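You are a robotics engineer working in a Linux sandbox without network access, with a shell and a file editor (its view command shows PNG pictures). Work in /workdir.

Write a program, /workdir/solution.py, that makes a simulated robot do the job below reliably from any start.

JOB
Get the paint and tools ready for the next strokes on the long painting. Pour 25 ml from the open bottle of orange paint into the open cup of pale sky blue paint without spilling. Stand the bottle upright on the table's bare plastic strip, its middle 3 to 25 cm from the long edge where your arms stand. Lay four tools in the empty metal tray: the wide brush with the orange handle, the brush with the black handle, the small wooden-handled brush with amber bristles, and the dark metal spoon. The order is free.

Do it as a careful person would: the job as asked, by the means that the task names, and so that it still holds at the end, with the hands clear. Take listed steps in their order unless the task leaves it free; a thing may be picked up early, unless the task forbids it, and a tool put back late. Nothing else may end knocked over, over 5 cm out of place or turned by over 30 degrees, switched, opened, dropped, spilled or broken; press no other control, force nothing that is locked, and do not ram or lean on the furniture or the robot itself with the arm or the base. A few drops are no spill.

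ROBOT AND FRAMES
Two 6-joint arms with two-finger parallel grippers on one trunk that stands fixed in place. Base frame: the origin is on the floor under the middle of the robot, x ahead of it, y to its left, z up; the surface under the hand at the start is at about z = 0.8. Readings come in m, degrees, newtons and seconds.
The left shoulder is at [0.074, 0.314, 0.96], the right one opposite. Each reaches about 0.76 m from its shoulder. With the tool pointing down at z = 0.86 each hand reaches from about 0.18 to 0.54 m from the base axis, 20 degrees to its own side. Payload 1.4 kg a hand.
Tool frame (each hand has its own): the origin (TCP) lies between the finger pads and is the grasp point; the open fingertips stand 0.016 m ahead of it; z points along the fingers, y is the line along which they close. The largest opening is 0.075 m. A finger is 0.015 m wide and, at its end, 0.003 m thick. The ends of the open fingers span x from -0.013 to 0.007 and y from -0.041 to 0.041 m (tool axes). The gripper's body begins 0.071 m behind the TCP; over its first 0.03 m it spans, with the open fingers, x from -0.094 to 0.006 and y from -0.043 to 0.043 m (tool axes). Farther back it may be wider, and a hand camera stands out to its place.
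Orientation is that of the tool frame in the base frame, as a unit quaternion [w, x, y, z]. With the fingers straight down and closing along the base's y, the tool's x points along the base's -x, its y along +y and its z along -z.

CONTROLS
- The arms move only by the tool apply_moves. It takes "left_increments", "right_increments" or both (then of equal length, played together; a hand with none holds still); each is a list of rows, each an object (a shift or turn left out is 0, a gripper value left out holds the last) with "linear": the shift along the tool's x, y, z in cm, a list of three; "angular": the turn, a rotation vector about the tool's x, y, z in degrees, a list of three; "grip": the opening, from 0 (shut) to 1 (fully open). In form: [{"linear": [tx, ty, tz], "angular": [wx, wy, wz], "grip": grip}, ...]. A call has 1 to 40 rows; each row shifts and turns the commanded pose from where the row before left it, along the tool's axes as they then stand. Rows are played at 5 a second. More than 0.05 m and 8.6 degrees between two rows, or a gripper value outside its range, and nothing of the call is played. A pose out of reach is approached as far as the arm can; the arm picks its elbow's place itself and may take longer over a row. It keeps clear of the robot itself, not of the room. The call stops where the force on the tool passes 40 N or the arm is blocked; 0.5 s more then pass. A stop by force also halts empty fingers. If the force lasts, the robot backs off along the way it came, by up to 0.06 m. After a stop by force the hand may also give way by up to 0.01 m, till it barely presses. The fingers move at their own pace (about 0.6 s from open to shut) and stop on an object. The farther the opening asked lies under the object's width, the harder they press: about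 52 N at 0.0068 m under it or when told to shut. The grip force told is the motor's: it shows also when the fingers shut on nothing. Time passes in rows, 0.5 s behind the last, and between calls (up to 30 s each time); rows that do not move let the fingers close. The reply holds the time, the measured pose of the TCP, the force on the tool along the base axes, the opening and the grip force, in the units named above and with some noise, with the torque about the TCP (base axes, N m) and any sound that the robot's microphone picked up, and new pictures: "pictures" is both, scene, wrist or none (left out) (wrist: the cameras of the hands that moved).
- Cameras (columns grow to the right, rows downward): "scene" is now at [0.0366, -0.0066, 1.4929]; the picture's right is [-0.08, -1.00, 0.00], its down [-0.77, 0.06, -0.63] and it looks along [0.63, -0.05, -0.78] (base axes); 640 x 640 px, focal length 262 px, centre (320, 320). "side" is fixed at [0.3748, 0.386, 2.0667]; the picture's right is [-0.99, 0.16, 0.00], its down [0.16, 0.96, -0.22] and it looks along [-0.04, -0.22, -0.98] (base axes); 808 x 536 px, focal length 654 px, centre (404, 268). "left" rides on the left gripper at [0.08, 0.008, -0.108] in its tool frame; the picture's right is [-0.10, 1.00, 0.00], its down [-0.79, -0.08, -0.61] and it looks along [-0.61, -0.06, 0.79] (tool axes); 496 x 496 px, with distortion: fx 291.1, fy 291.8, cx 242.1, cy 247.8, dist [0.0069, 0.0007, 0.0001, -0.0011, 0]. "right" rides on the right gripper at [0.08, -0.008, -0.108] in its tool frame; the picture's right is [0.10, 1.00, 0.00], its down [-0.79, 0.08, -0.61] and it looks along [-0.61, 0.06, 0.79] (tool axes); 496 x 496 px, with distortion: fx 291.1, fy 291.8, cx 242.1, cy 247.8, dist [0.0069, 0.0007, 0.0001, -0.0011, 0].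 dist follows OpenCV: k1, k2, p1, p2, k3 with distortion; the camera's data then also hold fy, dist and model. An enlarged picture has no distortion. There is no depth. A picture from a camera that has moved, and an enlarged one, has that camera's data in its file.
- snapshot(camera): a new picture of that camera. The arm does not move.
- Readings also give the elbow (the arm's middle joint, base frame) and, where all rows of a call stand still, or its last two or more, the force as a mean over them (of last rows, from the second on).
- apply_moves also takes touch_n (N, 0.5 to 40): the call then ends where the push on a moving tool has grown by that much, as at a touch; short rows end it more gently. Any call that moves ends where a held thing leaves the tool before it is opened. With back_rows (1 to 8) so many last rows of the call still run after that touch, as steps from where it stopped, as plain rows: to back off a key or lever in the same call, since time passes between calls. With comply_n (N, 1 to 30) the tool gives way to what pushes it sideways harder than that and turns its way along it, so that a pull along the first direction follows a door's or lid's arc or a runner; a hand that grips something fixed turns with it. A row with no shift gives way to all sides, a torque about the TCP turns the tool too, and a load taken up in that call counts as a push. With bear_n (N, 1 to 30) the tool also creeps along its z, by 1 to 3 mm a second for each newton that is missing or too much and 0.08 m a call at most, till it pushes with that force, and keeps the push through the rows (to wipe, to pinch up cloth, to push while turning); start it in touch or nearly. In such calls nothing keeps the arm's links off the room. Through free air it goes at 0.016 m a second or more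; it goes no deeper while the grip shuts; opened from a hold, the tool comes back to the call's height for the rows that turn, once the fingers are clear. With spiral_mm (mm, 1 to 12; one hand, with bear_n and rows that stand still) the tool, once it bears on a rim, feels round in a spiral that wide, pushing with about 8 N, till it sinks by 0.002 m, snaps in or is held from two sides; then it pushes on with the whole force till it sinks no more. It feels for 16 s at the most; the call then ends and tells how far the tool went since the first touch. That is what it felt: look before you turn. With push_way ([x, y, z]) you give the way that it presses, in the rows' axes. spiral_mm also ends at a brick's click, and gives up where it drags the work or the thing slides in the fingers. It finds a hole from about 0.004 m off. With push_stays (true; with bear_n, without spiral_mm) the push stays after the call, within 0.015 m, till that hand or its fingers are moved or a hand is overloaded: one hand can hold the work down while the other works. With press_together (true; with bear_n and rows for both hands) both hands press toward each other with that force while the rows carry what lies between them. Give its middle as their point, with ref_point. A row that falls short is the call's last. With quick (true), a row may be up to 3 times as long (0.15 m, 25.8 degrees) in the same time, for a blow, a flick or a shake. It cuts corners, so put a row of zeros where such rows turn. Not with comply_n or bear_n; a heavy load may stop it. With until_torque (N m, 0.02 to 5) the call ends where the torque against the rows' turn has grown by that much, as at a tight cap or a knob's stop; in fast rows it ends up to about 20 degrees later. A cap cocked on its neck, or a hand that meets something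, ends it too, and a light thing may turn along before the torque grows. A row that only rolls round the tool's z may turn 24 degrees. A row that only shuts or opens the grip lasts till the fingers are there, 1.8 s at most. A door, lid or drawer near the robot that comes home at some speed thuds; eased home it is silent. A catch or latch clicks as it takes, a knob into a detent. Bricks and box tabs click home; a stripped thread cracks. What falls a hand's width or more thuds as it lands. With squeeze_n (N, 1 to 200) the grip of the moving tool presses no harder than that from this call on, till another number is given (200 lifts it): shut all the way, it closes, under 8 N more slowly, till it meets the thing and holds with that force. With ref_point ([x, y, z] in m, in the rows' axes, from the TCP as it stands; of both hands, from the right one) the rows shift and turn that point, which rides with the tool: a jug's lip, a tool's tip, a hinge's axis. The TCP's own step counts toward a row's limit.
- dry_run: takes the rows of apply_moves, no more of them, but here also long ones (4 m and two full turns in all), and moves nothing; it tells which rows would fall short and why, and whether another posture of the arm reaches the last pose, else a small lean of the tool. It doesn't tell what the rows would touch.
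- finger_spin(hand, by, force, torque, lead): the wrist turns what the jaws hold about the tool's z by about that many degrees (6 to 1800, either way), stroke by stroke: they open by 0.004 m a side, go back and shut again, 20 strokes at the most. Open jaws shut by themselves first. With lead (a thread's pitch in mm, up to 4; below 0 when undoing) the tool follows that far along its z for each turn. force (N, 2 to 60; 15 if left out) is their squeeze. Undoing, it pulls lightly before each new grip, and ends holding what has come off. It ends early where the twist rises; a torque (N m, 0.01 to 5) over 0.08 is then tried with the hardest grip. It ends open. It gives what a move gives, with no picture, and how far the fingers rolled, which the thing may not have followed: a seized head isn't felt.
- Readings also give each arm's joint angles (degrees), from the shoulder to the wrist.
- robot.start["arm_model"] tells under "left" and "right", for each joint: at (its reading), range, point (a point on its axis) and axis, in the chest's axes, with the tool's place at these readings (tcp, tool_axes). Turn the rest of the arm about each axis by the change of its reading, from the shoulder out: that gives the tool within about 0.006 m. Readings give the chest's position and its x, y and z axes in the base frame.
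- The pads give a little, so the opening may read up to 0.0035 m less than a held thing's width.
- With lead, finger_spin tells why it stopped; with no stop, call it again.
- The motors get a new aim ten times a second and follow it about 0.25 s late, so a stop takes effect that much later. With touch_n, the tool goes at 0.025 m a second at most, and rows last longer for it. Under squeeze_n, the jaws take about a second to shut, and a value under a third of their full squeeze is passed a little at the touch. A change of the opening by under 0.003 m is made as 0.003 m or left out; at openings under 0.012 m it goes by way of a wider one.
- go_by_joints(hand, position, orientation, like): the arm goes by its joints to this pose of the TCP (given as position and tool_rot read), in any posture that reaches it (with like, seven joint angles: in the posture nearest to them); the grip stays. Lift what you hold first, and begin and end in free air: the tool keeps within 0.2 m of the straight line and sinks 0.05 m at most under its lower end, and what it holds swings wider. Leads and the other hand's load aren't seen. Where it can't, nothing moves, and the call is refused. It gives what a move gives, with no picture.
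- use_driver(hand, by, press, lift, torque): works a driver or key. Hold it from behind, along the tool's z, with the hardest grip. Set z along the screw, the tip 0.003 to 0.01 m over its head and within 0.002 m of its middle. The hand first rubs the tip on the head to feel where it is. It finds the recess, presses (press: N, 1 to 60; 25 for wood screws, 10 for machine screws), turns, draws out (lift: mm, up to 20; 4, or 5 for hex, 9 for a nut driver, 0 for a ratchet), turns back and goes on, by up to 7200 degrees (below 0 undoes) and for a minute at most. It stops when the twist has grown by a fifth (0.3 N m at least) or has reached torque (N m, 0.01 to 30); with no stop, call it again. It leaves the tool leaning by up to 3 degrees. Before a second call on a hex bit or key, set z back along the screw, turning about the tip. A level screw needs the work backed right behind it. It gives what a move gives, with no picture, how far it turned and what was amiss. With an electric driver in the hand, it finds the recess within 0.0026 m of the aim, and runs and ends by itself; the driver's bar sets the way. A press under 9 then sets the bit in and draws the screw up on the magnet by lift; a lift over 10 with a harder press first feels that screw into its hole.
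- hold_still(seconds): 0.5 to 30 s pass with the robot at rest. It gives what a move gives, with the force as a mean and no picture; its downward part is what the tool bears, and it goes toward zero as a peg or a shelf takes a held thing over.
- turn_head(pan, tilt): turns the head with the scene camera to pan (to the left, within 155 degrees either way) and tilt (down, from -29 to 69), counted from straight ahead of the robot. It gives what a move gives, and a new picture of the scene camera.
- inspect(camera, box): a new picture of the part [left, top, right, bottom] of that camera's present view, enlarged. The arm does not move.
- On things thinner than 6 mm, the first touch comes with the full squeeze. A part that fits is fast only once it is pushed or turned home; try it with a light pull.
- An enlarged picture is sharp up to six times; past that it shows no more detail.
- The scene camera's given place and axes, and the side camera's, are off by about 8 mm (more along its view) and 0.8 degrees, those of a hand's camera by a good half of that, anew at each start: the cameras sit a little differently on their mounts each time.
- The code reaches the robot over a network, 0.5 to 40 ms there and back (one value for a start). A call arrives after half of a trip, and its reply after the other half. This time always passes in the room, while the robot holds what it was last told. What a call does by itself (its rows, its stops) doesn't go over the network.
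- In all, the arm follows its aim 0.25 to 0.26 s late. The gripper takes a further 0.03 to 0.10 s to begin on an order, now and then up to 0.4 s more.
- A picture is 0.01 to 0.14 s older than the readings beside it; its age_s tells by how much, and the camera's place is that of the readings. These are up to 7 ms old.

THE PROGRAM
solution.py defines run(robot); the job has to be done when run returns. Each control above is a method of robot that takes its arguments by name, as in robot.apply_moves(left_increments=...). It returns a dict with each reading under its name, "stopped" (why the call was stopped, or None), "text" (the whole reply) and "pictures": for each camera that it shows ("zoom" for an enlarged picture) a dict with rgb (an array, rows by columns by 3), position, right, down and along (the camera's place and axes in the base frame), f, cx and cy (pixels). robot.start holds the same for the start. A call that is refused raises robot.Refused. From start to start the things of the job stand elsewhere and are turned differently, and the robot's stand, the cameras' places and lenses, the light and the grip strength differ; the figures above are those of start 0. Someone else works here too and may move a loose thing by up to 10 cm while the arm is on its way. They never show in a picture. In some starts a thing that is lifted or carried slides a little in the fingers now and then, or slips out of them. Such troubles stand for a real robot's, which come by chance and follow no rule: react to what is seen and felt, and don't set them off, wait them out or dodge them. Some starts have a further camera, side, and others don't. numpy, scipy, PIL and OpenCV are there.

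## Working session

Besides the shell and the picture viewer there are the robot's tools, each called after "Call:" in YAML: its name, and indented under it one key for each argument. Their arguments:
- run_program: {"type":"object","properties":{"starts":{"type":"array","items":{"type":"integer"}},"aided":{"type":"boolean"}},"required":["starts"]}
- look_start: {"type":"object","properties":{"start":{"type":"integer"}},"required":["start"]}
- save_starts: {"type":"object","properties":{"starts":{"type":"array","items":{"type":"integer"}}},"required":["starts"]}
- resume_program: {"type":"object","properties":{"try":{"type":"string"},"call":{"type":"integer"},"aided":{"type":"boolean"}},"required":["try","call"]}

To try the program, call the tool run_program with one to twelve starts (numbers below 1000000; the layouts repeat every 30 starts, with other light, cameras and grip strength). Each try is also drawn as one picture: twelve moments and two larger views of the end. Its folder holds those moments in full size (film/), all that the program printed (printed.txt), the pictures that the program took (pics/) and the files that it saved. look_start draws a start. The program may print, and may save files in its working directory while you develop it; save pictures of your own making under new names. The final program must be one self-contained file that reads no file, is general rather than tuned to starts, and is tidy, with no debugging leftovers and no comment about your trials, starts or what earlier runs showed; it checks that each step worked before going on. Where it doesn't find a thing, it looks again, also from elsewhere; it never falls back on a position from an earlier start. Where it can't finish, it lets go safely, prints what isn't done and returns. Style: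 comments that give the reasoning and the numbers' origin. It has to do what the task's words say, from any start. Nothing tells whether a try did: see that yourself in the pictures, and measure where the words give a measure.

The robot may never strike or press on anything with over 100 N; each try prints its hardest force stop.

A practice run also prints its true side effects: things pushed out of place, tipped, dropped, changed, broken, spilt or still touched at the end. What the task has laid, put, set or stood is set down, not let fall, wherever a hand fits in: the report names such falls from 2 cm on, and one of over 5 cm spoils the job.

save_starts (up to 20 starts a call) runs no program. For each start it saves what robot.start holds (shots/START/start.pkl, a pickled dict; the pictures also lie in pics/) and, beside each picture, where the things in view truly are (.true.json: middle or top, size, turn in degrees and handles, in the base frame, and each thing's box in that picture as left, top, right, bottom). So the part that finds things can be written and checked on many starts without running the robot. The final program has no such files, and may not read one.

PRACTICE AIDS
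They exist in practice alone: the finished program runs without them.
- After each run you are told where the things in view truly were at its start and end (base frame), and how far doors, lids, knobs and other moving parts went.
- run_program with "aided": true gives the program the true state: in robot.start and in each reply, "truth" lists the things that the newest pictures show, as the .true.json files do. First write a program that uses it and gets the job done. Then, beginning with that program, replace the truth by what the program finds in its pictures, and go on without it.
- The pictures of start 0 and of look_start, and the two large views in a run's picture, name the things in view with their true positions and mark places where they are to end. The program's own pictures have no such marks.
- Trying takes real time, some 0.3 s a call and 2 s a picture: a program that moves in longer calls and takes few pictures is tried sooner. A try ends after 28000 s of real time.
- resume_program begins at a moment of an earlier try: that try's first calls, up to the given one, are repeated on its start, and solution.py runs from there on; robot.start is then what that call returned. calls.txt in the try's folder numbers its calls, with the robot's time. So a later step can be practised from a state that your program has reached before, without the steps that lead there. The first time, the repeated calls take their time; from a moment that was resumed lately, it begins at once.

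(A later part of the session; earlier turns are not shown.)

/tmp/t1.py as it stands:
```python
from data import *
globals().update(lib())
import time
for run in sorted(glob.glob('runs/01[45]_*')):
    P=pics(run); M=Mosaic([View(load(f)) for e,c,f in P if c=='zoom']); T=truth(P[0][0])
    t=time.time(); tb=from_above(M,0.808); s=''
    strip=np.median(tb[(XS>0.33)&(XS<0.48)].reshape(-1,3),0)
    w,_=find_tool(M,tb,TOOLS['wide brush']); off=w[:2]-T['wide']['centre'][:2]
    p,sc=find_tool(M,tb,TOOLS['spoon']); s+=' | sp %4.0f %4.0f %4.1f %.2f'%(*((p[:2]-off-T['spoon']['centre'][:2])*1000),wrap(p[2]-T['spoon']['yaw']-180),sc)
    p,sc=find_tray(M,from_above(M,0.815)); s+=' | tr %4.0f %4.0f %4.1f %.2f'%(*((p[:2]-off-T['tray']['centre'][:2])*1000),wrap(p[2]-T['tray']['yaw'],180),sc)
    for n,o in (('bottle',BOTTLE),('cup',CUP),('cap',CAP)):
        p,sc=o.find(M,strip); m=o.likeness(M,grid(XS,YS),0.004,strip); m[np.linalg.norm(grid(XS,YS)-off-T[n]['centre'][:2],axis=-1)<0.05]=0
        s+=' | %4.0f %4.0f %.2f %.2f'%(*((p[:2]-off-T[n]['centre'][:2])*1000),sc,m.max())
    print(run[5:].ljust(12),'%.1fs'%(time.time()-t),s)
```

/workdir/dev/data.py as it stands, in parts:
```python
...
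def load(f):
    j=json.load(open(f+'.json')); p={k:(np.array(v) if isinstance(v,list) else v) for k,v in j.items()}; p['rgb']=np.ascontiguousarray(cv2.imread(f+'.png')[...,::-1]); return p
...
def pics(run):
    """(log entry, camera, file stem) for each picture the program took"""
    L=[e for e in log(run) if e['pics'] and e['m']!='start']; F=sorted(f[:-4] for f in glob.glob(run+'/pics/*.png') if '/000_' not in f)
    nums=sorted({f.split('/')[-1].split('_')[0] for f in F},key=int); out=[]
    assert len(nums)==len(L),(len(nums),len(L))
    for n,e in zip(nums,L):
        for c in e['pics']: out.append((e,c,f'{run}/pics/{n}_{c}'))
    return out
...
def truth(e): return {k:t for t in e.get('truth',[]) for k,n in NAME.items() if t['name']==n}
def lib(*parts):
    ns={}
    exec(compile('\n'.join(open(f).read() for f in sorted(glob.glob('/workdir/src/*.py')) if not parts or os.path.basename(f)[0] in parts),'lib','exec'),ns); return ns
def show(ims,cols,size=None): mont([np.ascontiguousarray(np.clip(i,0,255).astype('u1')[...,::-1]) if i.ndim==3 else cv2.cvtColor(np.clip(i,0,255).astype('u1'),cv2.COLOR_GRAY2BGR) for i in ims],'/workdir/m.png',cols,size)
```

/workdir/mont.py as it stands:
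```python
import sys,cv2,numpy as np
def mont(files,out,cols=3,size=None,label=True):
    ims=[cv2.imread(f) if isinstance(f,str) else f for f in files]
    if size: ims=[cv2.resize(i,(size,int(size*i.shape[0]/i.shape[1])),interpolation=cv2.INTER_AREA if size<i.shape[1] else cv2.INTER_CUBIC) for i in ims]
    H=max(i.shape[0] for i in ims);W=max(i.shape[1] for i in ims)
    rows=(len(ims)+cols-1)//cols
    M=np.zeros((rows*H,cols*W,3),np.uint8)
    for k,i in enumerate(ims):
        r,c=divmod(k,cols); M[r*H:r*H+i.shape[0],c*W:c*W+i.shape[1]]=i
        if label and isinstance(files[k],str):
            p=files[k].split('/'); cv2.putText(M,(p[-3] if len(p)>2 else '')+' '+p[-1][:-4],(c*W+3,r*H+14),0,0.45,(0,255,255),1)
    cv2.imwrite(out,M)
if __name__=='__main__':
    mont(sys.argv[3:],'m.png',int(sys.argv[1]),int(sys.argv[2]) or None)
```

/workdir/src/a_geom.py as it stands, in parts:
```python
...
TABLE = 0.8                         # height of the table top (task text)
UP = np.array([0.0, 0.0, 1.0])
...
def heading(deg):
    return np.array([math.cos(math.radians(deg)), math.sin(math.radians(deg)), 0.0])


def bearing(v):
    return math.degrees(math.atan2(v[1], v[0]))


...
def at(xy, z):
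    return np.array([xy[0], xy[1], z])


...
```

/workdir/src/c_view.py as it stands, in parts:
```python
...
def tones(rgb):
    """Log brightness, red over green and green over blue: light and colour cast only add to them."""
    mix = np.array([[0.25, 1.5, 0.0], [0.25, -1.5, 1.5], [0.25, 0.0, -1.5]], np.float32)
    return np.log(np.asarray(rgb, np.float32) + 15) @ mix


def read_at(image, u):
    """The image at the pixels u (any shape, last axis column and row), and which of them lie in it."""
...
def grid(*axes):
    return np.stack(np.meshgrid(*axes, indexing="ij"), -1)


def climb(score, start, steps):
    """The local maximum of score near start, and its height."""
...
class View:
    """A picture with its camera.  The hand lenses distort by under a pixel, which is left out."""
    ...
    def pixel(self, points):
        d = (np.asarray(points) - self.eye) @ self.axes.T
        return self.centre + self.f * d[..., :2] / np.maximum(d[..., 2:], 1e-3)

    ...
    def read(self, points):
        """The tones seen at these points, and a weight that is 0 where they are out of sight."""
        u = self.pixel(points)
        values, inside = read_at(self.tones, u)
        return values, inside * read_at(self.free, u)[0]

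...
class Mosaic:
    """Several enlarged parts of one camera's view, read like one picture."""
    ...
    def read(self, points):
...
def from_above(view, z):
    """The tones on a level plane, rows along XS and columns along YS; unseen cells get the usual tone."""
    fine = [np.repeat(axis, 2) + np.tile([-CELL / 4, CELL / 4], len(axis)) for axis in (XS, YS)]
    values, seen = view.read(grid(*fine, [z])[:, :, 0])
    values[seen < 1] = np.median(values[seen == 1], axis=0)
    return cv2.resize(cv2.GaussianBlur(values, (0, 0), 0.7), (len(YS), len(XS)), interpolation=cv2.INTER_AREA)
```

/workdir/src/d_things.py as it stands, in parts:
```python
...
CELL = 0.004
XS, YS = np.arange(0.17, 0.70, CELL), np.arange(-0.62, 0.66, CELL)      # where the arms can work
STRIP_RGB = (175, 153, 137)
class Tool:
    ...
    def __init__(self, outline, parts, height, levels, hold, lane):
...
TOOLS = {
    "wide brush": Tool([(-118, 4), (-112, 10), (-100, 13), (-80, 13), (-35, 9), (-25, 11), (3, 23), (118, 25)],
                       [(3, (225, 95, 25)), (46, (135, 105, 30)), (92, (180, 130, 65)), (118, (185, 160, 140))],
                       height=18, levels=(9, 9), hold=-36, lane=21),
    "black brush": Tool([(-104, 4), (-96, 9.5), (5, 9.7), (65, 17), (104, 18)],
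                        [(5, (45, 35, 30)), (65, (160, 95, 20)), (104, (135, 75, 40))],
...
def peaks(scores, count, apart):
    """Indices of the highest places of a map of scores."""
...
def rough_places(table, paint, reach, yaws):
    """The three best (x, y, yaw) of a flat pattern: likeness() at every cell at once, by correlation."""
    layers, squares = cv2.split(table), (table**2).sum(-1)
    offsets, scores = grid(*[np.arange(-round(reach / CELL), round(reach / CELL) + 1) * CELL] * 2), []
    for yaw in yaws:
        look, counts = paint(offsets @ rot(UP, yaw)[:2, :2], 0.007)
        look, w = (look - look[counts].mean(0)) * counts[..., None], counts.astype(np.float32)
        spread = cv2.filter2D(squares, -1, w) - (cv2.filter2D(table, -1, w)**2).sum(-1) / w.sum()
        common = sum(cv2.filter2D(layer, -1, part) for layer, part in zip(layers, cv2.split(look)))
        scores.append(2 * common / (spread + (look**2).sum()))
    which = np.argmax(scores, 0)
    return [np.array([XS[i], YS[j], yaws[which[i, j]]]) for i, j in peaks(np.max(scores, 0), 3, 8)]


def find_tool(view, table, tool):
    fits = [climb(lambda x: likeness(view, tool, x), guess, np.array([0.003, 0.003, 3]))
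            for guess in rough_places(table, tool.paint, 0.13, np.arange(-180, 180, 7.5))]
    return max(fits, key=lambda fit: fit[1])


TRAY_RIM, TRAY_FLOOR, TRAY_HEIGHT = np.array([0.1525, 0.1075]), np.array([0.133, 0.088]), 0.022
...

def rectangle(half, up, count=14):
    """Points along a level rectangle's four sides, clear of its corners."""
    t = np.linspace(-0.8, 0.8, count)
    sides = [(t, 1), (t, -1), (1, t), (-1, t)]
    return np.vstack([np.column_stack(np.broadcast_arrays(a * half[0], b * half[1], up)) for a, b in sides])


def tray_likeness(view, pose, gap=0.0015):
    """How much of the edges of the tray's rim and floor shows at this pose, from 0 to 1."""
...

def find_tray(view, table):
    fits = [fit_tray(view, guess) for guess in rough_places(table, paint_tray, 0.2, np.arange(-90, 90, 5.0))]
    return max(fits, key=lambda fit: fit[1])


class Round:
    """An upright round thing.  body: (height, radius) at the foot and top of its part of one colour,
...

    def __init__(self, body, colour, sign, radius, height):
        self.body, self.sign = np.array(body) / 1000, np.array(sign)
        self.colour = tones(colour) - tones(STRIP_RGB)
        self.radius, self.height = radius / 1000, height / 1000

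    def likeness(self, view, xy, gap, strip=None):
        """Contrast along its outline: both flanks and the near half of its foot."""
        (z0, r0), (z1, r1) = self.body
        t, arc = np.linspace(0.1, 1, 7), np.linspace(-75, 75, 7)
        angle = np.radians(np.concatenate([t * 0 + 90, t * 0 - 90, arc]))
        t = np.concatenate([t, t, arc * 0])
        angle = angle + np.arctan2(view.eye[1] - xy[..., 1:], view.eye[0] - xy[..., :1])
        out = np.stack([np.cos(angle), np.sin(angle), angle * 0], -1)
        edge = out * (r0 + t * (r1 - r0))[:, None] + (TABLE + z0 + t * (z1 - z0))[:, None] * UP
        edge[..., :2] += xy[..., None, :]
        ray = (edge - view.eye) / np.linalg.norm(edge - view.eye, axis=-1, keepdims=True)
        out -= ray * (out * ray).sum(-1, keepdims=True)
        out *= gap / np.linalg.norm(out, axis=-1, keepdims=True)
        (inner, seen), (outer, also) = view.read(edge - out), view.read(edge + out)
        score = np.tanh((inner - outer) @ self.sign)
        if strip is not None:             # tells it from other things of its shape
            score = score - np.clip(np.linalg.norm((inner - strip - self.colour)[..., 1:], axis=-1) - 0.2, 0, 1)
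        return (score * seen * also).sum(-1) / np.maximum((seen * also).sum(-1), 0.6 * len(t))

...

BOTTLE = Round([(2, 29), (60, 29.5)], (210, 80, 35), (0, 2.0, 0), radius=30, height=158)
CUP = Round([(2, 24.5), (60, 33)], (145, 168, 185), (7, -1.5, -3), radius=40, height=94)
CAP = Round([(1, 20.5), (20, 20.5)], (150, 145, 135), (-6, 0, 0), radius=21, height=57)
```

View /workdir/m.png

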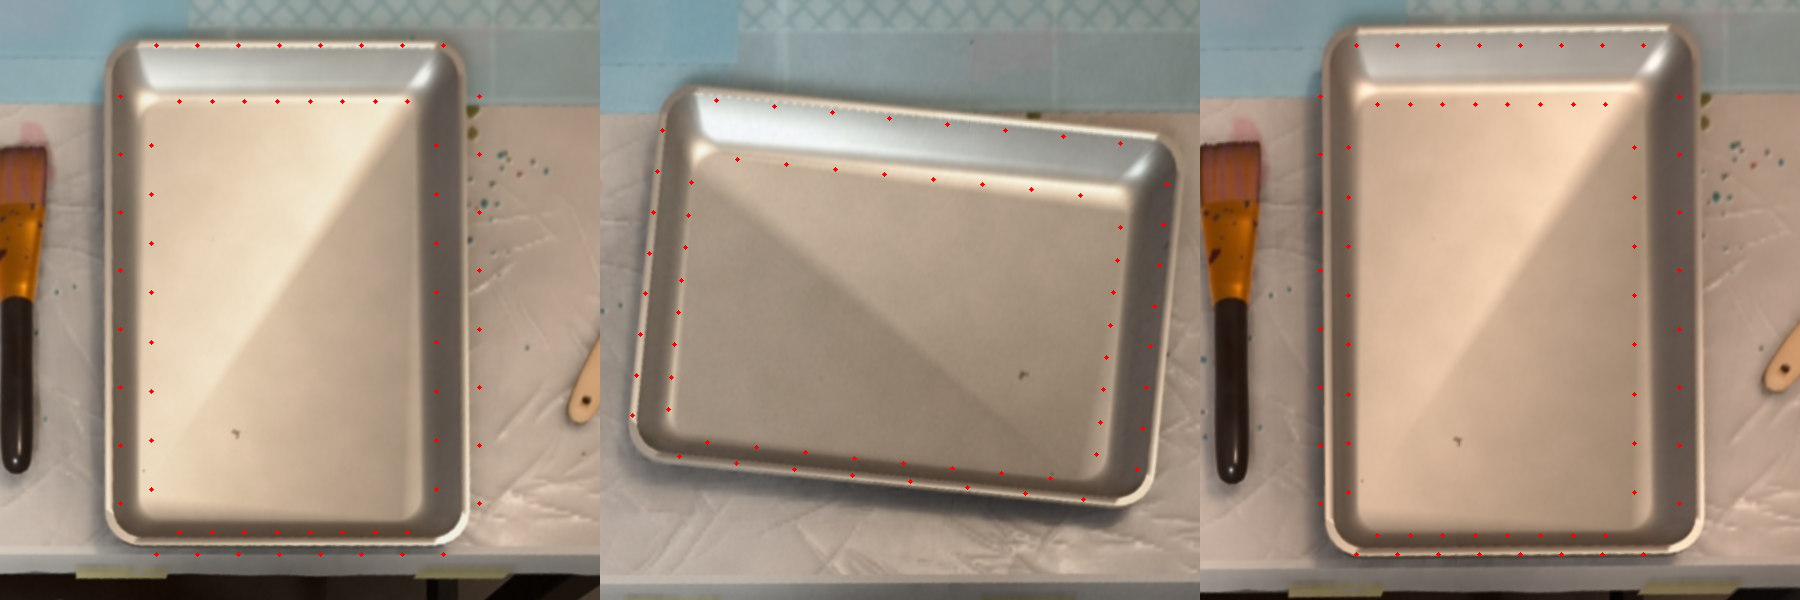

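```bash
cd /workdir; python3 - <<'E'
s=open('src/d_things.py').read()
i=s.index('def rectangle'); j=s.index('def find_tray')
s=s[:i]+'''def tray_likeness(view, fit):
    """How much of the rim, a thin bright line, shows at fit = (x, y, yaw, error of length, of width); 0 to 1."""
    t = np.linspace(-0.8, 0.8, 16)
    sides = np.vstack([np.column_stack(np.broadcast_arrays(*ab)) for ab in ((t, 1), (t, -1), (1, t), (-1, t))])
    line = sides * (TRAY_RIM - 0.002 + fit[..., None, 3:])
    yaw = np.radians(fit[..., 2:3])
    bright, seen = [], 1
    for shift in (-0.004, 0, 0.004):
        a, b = np.moveaxis(line + shift * np.trunc(sides), -1, 0)
        x, y = fit[..., :1] + a * np.cos(yaw) - b * np.sin(yaw), fit[..., 1:2] + a * np.sin(yaw) + b * np.cos(yaw)
        values, ok = view.read(np.stack([x, y, x * 0 + TABLE + TRAY_HEIGHT], -1))
        bright.append(values[..., 0])
        seen = seen * ok
    ridge = np.tanh((bright[1] - np.maximum(bright[0], bright[2])).clip(0) / 0.06)
    return (ridge * seen).sum(-1) / np.maximum(seen.sum(-1), 0.4 * len(sides))


def fit_tray(view, guess):
    """The camera's error makes the tray look up to 3 % too large or small, so its size is fitted too."""
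    fit = np.array([*guess, 0, 0])
    for axis in (1, 0, 1):                # across and along, one pair of sides at a time
        shift, size, turn = grid(np.arange(-12, 13) * 0.0015, np.arange(-4, 5) * 0.0012, np.arange(-3, 4)).reshape(-1, 3).T
        near = np.tile(fit, (len(shift), 1))
        near[:, :2] += shift[:, None] * heading(fit[2] + 90 * axis)[:2]
        near[:, 2] += turn
        near[:, 3 + axis] = size
        fit = near[tray_likeness(view, near).argmax()]
    fit, score = climb(lambda x: tray_likeness(view, x), fit, np.array([0.001, 0.001, 0.5, 0.001, 0.001]))
    return fit[:3], score


'''+s[j:]
s=s.replace('''    def __init__(self, body, colour, sign, radius, height):
        self.body, self.sign = np.array(body) / 1000, np.array(sign)
        self.colour = tones(colour) - tones(STRIP_RGB)
''','''    def __init__(self, body, sign, hue, leeway, radius, height):
        self.body, self.sign, self.hue, self.leeway = np.array(body) / 1000, np.array(sign), hue, leeway
''')
s=s.replace('''score = score - np.clip(np.linalg.norm((inner - strip - self.colour)[..., 1:], axis=-1) - 0.2, 0, 1)''','''off = np.median(np.linalg.norm((inner - strip)[..., 1:] - self.hue, axis=-1), axis=-1, keepdims=True)
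            score = score * np.clip(2 - off / self.leeway, 0, 1)''')
s=s[:s.index('BOTTLE = ')]+'''BOTTLE = Round([(2, 29), (60, 29.5)], (0, 2.0, 0), hue=(1.0, 0.7), leeway=0.35, radius=30, height=158)
CUP = Round([(2, 24.5), (60, 33)], (7, -1.5, -3), hue=(-0.39, -0.25), leeway=0.08, radius=40, height=94)


def paint_cap(points, soft):
    """The bottle's nozzle cap is a disc, whiter than the strip, on darker ribs."""
    r = np.linalg.norm(points, axis=-1)
    return (np.clip(0.5 + (0.018 - r) / soft, 0, 1)[..., None] * [0.25, -0.1, -0.07]).astype(np.float32), r < 0.032
'''
s=s.replace('''    return [np.array([XS[i], YS[j], yaws[which[i, j]]]) for i, j in peaks(np.max(scores, 0), 3, 8)]''','''    best = np.max(scores, 0)
    return [(np.array([XS[i], YS[j], yaws[which[i, j]]]), best[i, j]) for i, j in peaks(best, 3, 8)]''').replace('for guess in rough','for guess, _ in rough')
open('src/d_things.py','w').write(s)
s=open('/tmp/t1.py').read()
s=s.replace(",('cap',CAP)","").replace("    p,sc=find_tool(M,tb,TOOLS['spoon'])","    #")
s=s.replace("    print(run","    for p,sc in rough_places(from_above(M,0.823),paint_cap,0.04,[0]): s+=' | %4.0f %4.0f %.2f'%(*((p[:2]-off-T['cap']['centre'][:2])*1000),sc)\n    print(run")
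open('/tmp/t1.py','w').write(s)
E
./py /tmp/t1.py
```

```text
014_start0   6.2s  | tr   -4    4  0.4 0.96 |   10    6 0.61 0.75 |   -8   -3 0.97 0.48 |   -8  -10 0.54 |  160 -286 0.52 | -216 -418 0.46
014_start3   6.0s  | tr    7   -1 -0.4 0.74 |    2    1 0.93 0.68 |   -1    1 0.87 0.44 |   -6   -5 0.51 |   98 -293 0.47 |  170 -273 0.46
015_start10  6.3s  | tr   -1   -2 -0.4 0.92 |    2   -2 0.51 0.72 |   -1   -1 0.96 0.47 | -198 -615 0.62 |   -6   -7 0.59 |   42 -283 0.49
015_start12  6.1s  | tr   -0    4  0.2 0.96 |   31   33 0.44 0.32 |   -6   -4 0.97 0.42 |   -9  -18 0.55 | -177 -702 0.50 |   99 -214 0.49
015_start17  6.3s  | tr    1   -5  0.1 0.91 |    1    3 0.69 0.70 |    1   -1 0.79 0.48 | -230 -674 0.52 |   70 -222 0.52 |  254  102 0.49
015_start20  6.4s  | tr  -12  -18 -0.3 0.63 |    2    3 0.83 0.39 |    1    1 0.75 0.49 |  115 -537 0.54 |  175 -277 0.53 |  259  103 0.49
015_start23  6.4s  | tr   -4   -1 -0.8 0.99 |    2   -2 0.47 0.27 |   -1   -1 0.89 0.46 |  124 -674 0.51 |  168 -282 0.49 |   -4   -6 0.48
015_start26  6.3s  | tr   -6   -5  0.1 0.99 |   -5    6 0.68 0.22 |   -7    2 0.81 0.44 | -173 -849 0.48 |  -13   -1 0.48 |  123 -677 0.48
015_start28  6.1s  | tr   -2    3  0.3 0.96 |    1    0 0.42 0.44 |   -3    0 0.92 0.43 |  124 -668 0.47 |    4 -1092 0.44 |  136 -348 0.44
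015_start29  6.1s  | tr   -9   -2 -0.5 0.97 |   -6   -6 0.57 0.60 |  -10   -4 0.84 0.47 |  -11  -15 0.56 | -179 -523 0.48 |  157 -283 0.45
015_start4   6.0s  | tr    2   -5  0.2 0.92 |   -1    4 0.38 0.34 |   -2    3 0.91 0.44 | -189 -596 0.61 |  -13   -0 0.51 | -273 -992 0.50
015_start6   6.1s  | tr    0    3  0.1 0.96 |   -4   -5 0.27 0.56 |   -6   -4 0.98 0.45 |  -13  -16 0.50 |   35  -36 0.46 |  119 -200 0.44
```

```bash
cd /workdir; python3 - <<'E'
s=open('src/d_things.py').read()
s=s.replace('''            off = np.median(np.linalg.norm((inner - strip)[..., 1:] - self.hue, axis=-1), axis=-1, keepdims=True)
''','''            core = view.read(np.concatenate([xy, np.zeros_like(xy[..., :1]) + TABLE], -1)[..., None, :] + t[:4, None] * z1 * UP)[0]
            off = np.median(np.linalg.norm((core - strip)[..., 1:] - self.hue, axis=-1), axis=-1, keepdims=True)
''')
s=s.replace("(0, 2.0, 0), hue=(1.0, 0.7), leeway=0.35","(0, 2.0, 0), hue=(1.05, 0.74), leeway=0.3")
i=s.index('def paint_cap')
s=s[:i]+'''def paint_cap(points, soft):
    """The bottle's nozzle cap is a disc, whiter than the strip, with darker ribs on the camera's side (+a)."""
    disc, ribs = (np.clip(0.5 + (0.019 - np.linalg.norm(points - [a, 0], axis=-1)) / soft, 0, 1)[..., None] for a in (0, 0.014))
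    look = disc * [0.15, -0.11, -0.09] + (1 - disc) * ribs * [-0.3, -0.1, -0.08]
    return look.astype(np.float32), np.linalg.norm(points - [0.007, 0], axis=-1) < 0.036
'''
i=s.index('    fit = np.array([*guess, 0, 0])'); j=s.index('    fit, score = climb(lambda x: tray')
s=s[:i]+'''    fit = np.array([*guess, 0, 0])
    shift, size, turn = grid(np.arange(-16, 17) * 0.0015, np.arange(-3, 4) * 0.0015, np.arange(-4, 5) * 0.8).reshape(-1, 3).T
    for axis in (1, 0, 1):                # across and along, one pair of sides at a time
        near = np.tile(fit, (len(shift), 1))
        near[:, :2] += shift[:, None] * heading(fit[2] + 90 * axis)[:2]
        near[:, 2] += turn
        near[:, 3 + axis] = size
        fit = near[tray_likeness(view, near).argmax()]
'''+s[j:]
open('src/d_things.py','w').write(s)
s=open('/tmp/t1.py').read()
s=s.replace("0.04,[0]","0.05,[-160,-140,-120]").replace("    for n,o in","    g=rough_places(from_above(M,0.815),paint_tray,0.2,np.arange(-90,90,5.))[0]; s+=' (%3.0f %3.0f %.2f)'%(*((g[0][:2]-off-T['tray']['centre'][:2])*1000),g[1])\n    for n,o in")
open('/tmp/t1.py','w').write(s)
E
./py /tmp/t1.py
```

```text
014_start0   7.6s  | tr   -4    4  0.4 0.97 ( -1   8 0.32) |   -4   -5 0.93 0.34 |   -8   -3 0.97 0.42 | -184 -690 0.52 |  100 -658 0.51 |   -8  -10 0.50
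014_start3   7.4s  | tr   -2   -0 -0.5 0.73 ( 23  -0 0.30) |    2    1 0.93 0.47 |   -1    1 0.87 0.44 |  146 -701 0.54 |  -62 -549 0.53 |   -6   -5 0.51
015_start10  7.4s  | tr   -1   -2 -0.4 0.91 ( -7  -1 0.29) |    2   -2 0.89 0.24 |   -1   -1 0.96 0.47 |   74 -647 0.52 |   -6   -7 0.51 |  158 -707 0.51
015_start12  7.3s  | tr   -0    4  0.3 0.96 ( 10   4 0.27) |   -1   -5 0.89 0.27 |   -6   -4 0.97 0.46 |  111 -662 0.53 |   75 -638 0.51 |  159 -698 0.49
015_start17  7.9s  | tr    1   -5  0.1 0.92 ( 29  -7 0.27) |    1    3 0.90 0.45 |    1   -1 0.84 0.48 |  114 -806 0.57 | -186 -722 0.54 |  -54 -782 0.50
015_start20  8.3s  | tr  -12  -18 -0.2 0.63 (  3  -5 0.24) |    2    3 0.89 0.33 |    1    1 0.75 0.49 | -193 -725 0.53 |  119 -777 0.48 |  -49 -773 0.48
015_start23  7.5s  | tr   -4   -1 -0.7 0.99 ( -1   0 0.32) |    2   -2 0.90 0.33 |   -1   -1 0.89 0.45 |  112 -670 0.53 |   76 -650 0.48 | -100 -698 0.47
015_start26  7.3s  | tr   -7   -5 -0.2 0.99 ( -6  -3 0.33) |   -5    6 0.89 0.24 |   -7    2 0.81 0.43 | -105 -701 0.46 |  151 -709 0.45 |  111 -673 0.45
015_start28  7.6s  | tr   -2    3  0.3 0.96 ( -1   6 0.35) |    1    0 0.91 0.28 |   -3    0 0.92 0.43 | -192 -652 0.50 |  -96 -692 0.47 |  156 -700 0.47
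015_start29  7.3s  | tr   -8   -2 -0.5 0.97 ( -4  -1 0.28) |   -6   -6 0.89 0.18 |  -10   -4 0.96 0.48 |   73 -651 0.53 |  109 -671 0.50 |  149 -707 0.49
015_start4   7.7s  | tr    3    2  0.7 0.75 (  2  -2 0.30) |   -1    4 0.84 0.30 |   -2    3 0.91 0.44 |  -13   -0 0.55 |  111 -668 0.52 |  -97 -704 0.50
015_start6   7.5s  | tr    0    3 -0.1 0.96 (  2   6 0.35) |   -4   -5 0.90 0.31 |   -6   -4 0.98 0.48 |  111 -660 0.51 | -181 -664 0.50 |  -93 -692 0.49
```

```bash
cd /workdir; python3 - <<'E'
s=open('src/d_things.py').read()
i=s.index('def tray_likeness'); j=s.index('def find_tray')
s=s[:i]+'''def fit_tray(view, guess, reach=0.036):
    """The pose near guess at which most of the rim, a thin bright line, shows, and how much (0 to 1).

    The camera's error makes the tray look up to 3 % too large or small, so opposite sides are
    searched for separately and then paired.
    """
    shifts, best = np.arange(-reach, reach, 0.001), (guess, 0.0)
    apart = np.abs(shifts[:, None] - shifts)
    for yaw in guess[2] + np.arange(-8, 8.1, 0.5):
        middle, score = at(guess, TABLE + TRAY_HEIGHT), 0.0
        for axis in (0, 1):
            out, along = heading(yaw + 90 * axis), heading(yaw + 90 * axis + 90)
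            a, b = grid(shifts, np.linspace(-0.75, 0.75, 20) * TRAY_RIM[1 - axis]).transpose(2, 0, 1)[..., None]
            shown = []
            for side in (-1, 1):
                bright = view.read(at(guess, middle[2]) + (a + side * (TRAY_RIM[axis] - 0.002)) * out + b * along)[0][..., 0]
                ridge = bright - np.maximum(np.roll(bright, 4, 0), np.roll(bright, -4, 0))
                ridge[:4] = ridge[-4:] = 0
                shown.append(np.tanh(ridge.clip(0) / 0.08).mean(1))
            pairs = (shown[0][:, None] + shown[1]) * (apart < 0.07 * TRAY_RIM[axis])
            i, j = next(peaks(pairs, 1, 0))
            middle, score = middle + out * (shifts[i] + shifts[j]) / 2, score + pairs[i, j] / 4
        if score > best[1]:
            best = np.array([*middle[:2], yaw]), score
    return best


'''+s[j:]
s=s.replace("look = disc * [0.15, -0.11, -0.09] + (1 - disc) * ribs * [-0.3, -0.1, -0.08]","look = disc * [0.3, -0.05, -0.04] + (1 - disc) * ribs * [-0.15, -0.05, -0.04]")
open('src/d_things.py','w').write(s)
s=open('/tmp/t1.py').read()
s=s.replace("(('bottle',BOTTLE),('cup',CUP))","()").replace("rough_places(from_above(M,0.823),","rough_places(from_above(M,0.823)*(YS>0.15)[:,None],")
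s+='''
    c=at(T['cap']['centre'][:2]+off-[0.008,0.008],0.823); e=heading(bearing(M.eye-c)); a,b=grid(np.arange(-0.05,0.05,0.0007),np.arange(-0.05,0.05,0.0007)).transpose(2,0,1)[...,None]
    v=M.views[2]; ims.append(read_at(v.rgb,v.pixel(c+a*e+b*np.cross(UP,e)))[0])
show(ims,12)
'''
open('/tmp/t1.py','w').write(s.replace('import time','import time; ims=[]'))
E
./py /tmp/t1.py
```

```text
014_start0   3.4s  | tr   -4    4  0.5 0.95 ( -1   8 0.32) |   -8  -10 0.53 | -216 -170 0.50 |  308  -46 0.46
014_start3   3.3s  | tr   -3    1 -0.5 0.91 ( 23  -0 0.30) |   -6   -5 0.53 | -230 -161 0.51 |  166 -273 0.35
015_start10  3.4s  | tr   -2   -2 -0.5 0.77 ( -7  -1 0.29) |   -6   -7 0.56 | -258 -171 0.49 | -286  133 0.44
015_start12  3.3s  | tr   -1    4  0.0 0.95 ( 10   4 0.27) | -177 -162 0.51 |   99 -218 0.49 |  131 -278 0.45
015_start17  3.3s  | tr    2   -5  0.5 0.80 ( 29  -7 0.27) | -230 -210 0.54 |  106 -194 0.46 |   70 -222 0.40
015_start20  3.3s  | tr  -10   -3  0.0 0.51 (  3  -5 0.24) |  143 -277 0.46 | -217 -189 0.41 |  103 -213 0.40
015_start23  3.3s  | tr   -3   -1 -0.5 0.97 ( -1   0 0.32) |   -0   -6 0.47 |  140 -282 0.40 |  324  -42 0.39
015_start26  3.4s  | tr   -6    0  0.0 0.76 ( -6  -3 0.33) |  -13    3 0.48 |  143 -269 0.41 |  323  -29 0.40
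015_start28  3.5s  | tr   -2    3  0.0 0.95 ( -1   6 0.35) | -220 -156 0.51 |   -8   -4 0.45 |  140 -280 0.42
015_start29  3.4s  | tr   -9   -1 -0.5 0.87 ( -4  -1 0.28) |  -11  -15 0.48 |  129 -283 0.44 |   97 -219 0.43
015_start4   3.4s  | tr    3   -0  0.5 0.75 (  2  -2 0.30) |   -9   -0 0.55 | -273 -180 0.46 | -273 -264 0.42
015_start6   3.4s  | tr    1    3  0.0 0.96 (  2   6 0.35) |   -9  -12 0.50 | -229 -160 0.48 | -229  180 0.42
```

View /workdir/m.png

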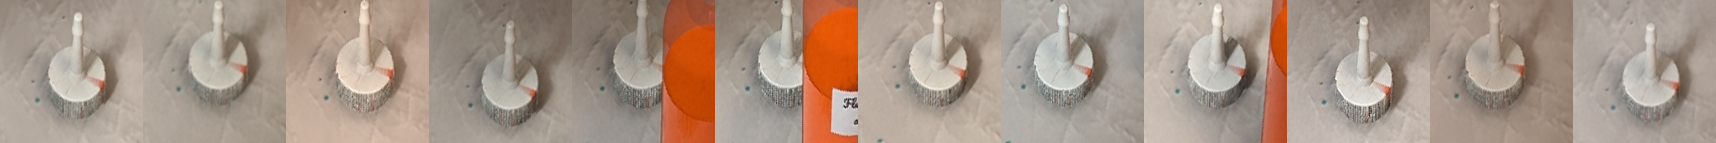

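```bash
cd /workdir; cat > /tmp/t3.py <<'E'
from data import *
globals().update(lib())
ims=[]
for run in ['runs/015_start20','runs/015_start26','runs/015_start4','runs/015_start10']:
    P=pics(run); M=Mosaic([View(load(f)) for e,c,f in P if c=='zoom']); T=truth(P[0][0])
    p,_=find_tray(M,from_above(M,0.815)); row=[]
    for axis in (0,1):
        out,along=heading(p[2]+90*axis),heading(p[2]+90*axis+90)
        a,b=grid(np.arange(-0.025,0.025,0.0005),np.linspace(-0.9,0.9,200)*TRAY_RIM[1-axis]).transpose(2,0,1)[...,None]
        for side in (-1,1):
            im=(M.read(at(p,0.822)+(a+TRAY_RIM[axis]-0.002)*side*out+b*along)[0][...,0]-3)*200; im[50,:10]=255; im[:,-3:]=0; row.append(im)
    ims.append(np.hstack(row))
show(ims,2)
E
./py /tmp/t3.py
```

```text
(no output)
```

View /workdir/m.png

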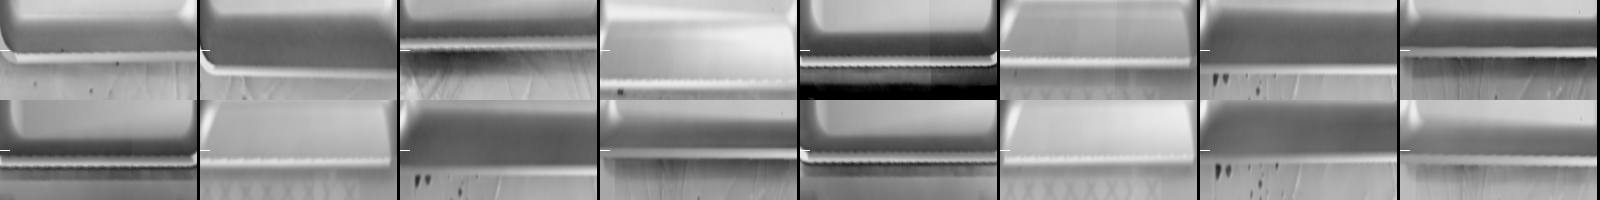

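```bash
cd /workdir; python3 - <<'E'
s=open('src/d_things.py').read()
s=s.replace("(apart < 0.07 * TRAY_RIM[axis])","(apart < 0.14 * TRAY_RIM[axis])").replace("up to 3 % too large","up to 7 % too large").replace("np.linspace(-0.75, 0.75, 20)","np.linspace(-0.7, 0.7, 20)")
i=s.index('def paint_cap')
s=s[:i]+'''def find_cap(view):
    """The bottle's nozzle cap: a 40 mm disc that is brighter than its surroundings nearly all the way round."""
    bright = from_above(view, TABLE + 0.022)[..., 0]
    steps = []
    for angle in range(0, 360, 24):
        inner, outer = (cv2.warpAffine(bright, np.column_stack([np.eye(2), heading(angle)[:2] * r / CELL]), bright.shape[::-1],
                                       borderMode=cv2.BORDER_REPLICATE) for r in (0.014, 0.025))
        steps.append(inner - outer)
    scores = np.percentile(steps, 25, axis=0)
    return [(np.array([XS[i], YS[j]]), scores[i, j]) for i, j in peaks(scores, 3, 8)]
'''
open('src/d_things.py','w').write(s)
s=open('/tmp/t1.py').read()
s=s[:s.index("    c=at(T['cap']")].replace("rough_places(from_above(M,0.823)*(YS>0.15)[:,None],paint_cap,0.05,[-160,-140,-120])","find_cap(M)")
open('/tmp/t1.py','w').write(s)
E
./py /tmp/t1.py
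```

```text
014_start0   3.5s  | tr   -4    4  0.5 0.95 ( -1   8 0.32) |  -88 -370 0.14 |   -8  -14 0.14 | -128 -734 0.08
014_start3   3.4s  | tr   -3    0 -0.5 0.92 ( 23  -0 0.30) | -138 -321 0.12 | -134 -465 0.12 |   -2   -5 0.10
015_start10  3.4s  | tr   -2   -2 -0.5 0.91 ( -7  -1 0.29) |   -6   -7 0.13 | -134 -739 0.09 |  154 -551 0.09
015_start12  3.3s  | tr   -0    4  0.0 0.95 ( 10   4 0.27) | -125 -306 0.15 |   -5  -18 0.13 | -113 -210 0.09
015_start17  3.3s  | tr    2   -5  0.5 0.93 ( 29  -7 0.27) |   -6   -2 0.21 |  142 -574 0.12 | -134 -294 0.11
015_start20  3.3s  | tr    1   -8  0.0 0.97 (  3  -5 0.24) |   15  -57 0.18 |   -5   -1 0.18 |  103 -301 0.11
015_start23  3.4s  | tr   -4   -1 -0.5 0.98 ( -1   0 0.32) |  140 -178 0.19 | -128 -514 0.15 |   -4   -6 0.10
015_start26  3.3s  | tr   -7   -4  0.0 0.98 ( -6  -3 0.33) | -101 -369 0.14 |   -9   -1 0.13 |  111  -49 0.09
015_start28  3.4s  | tr   -2    3  0.5 0.96 ( -1   6 0.35) |   32 -492 0.10 |   -8   -4 0.09 | -128 -736 0.07
015_start29  3.5s  | tr   -9   -2 -0.5 0.95 ( -4  -1 0.28) |   -7  -15 0.15 | -127 -387 0.15 |  157 -567 0.07
015_start4   3.3s  | tr    3   -5  1.0 0.93 (  2  -2 0.30) | -137 -224 0.13 |   -9   -4 0.10 |   87 -276 0.10
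015_start6   3.4s  | tr    1    3  0.5 0.96 (  2   6 0.35) |   -9  -16 0.12 |   31 -488 0.08 | -213 -136 0.08
```

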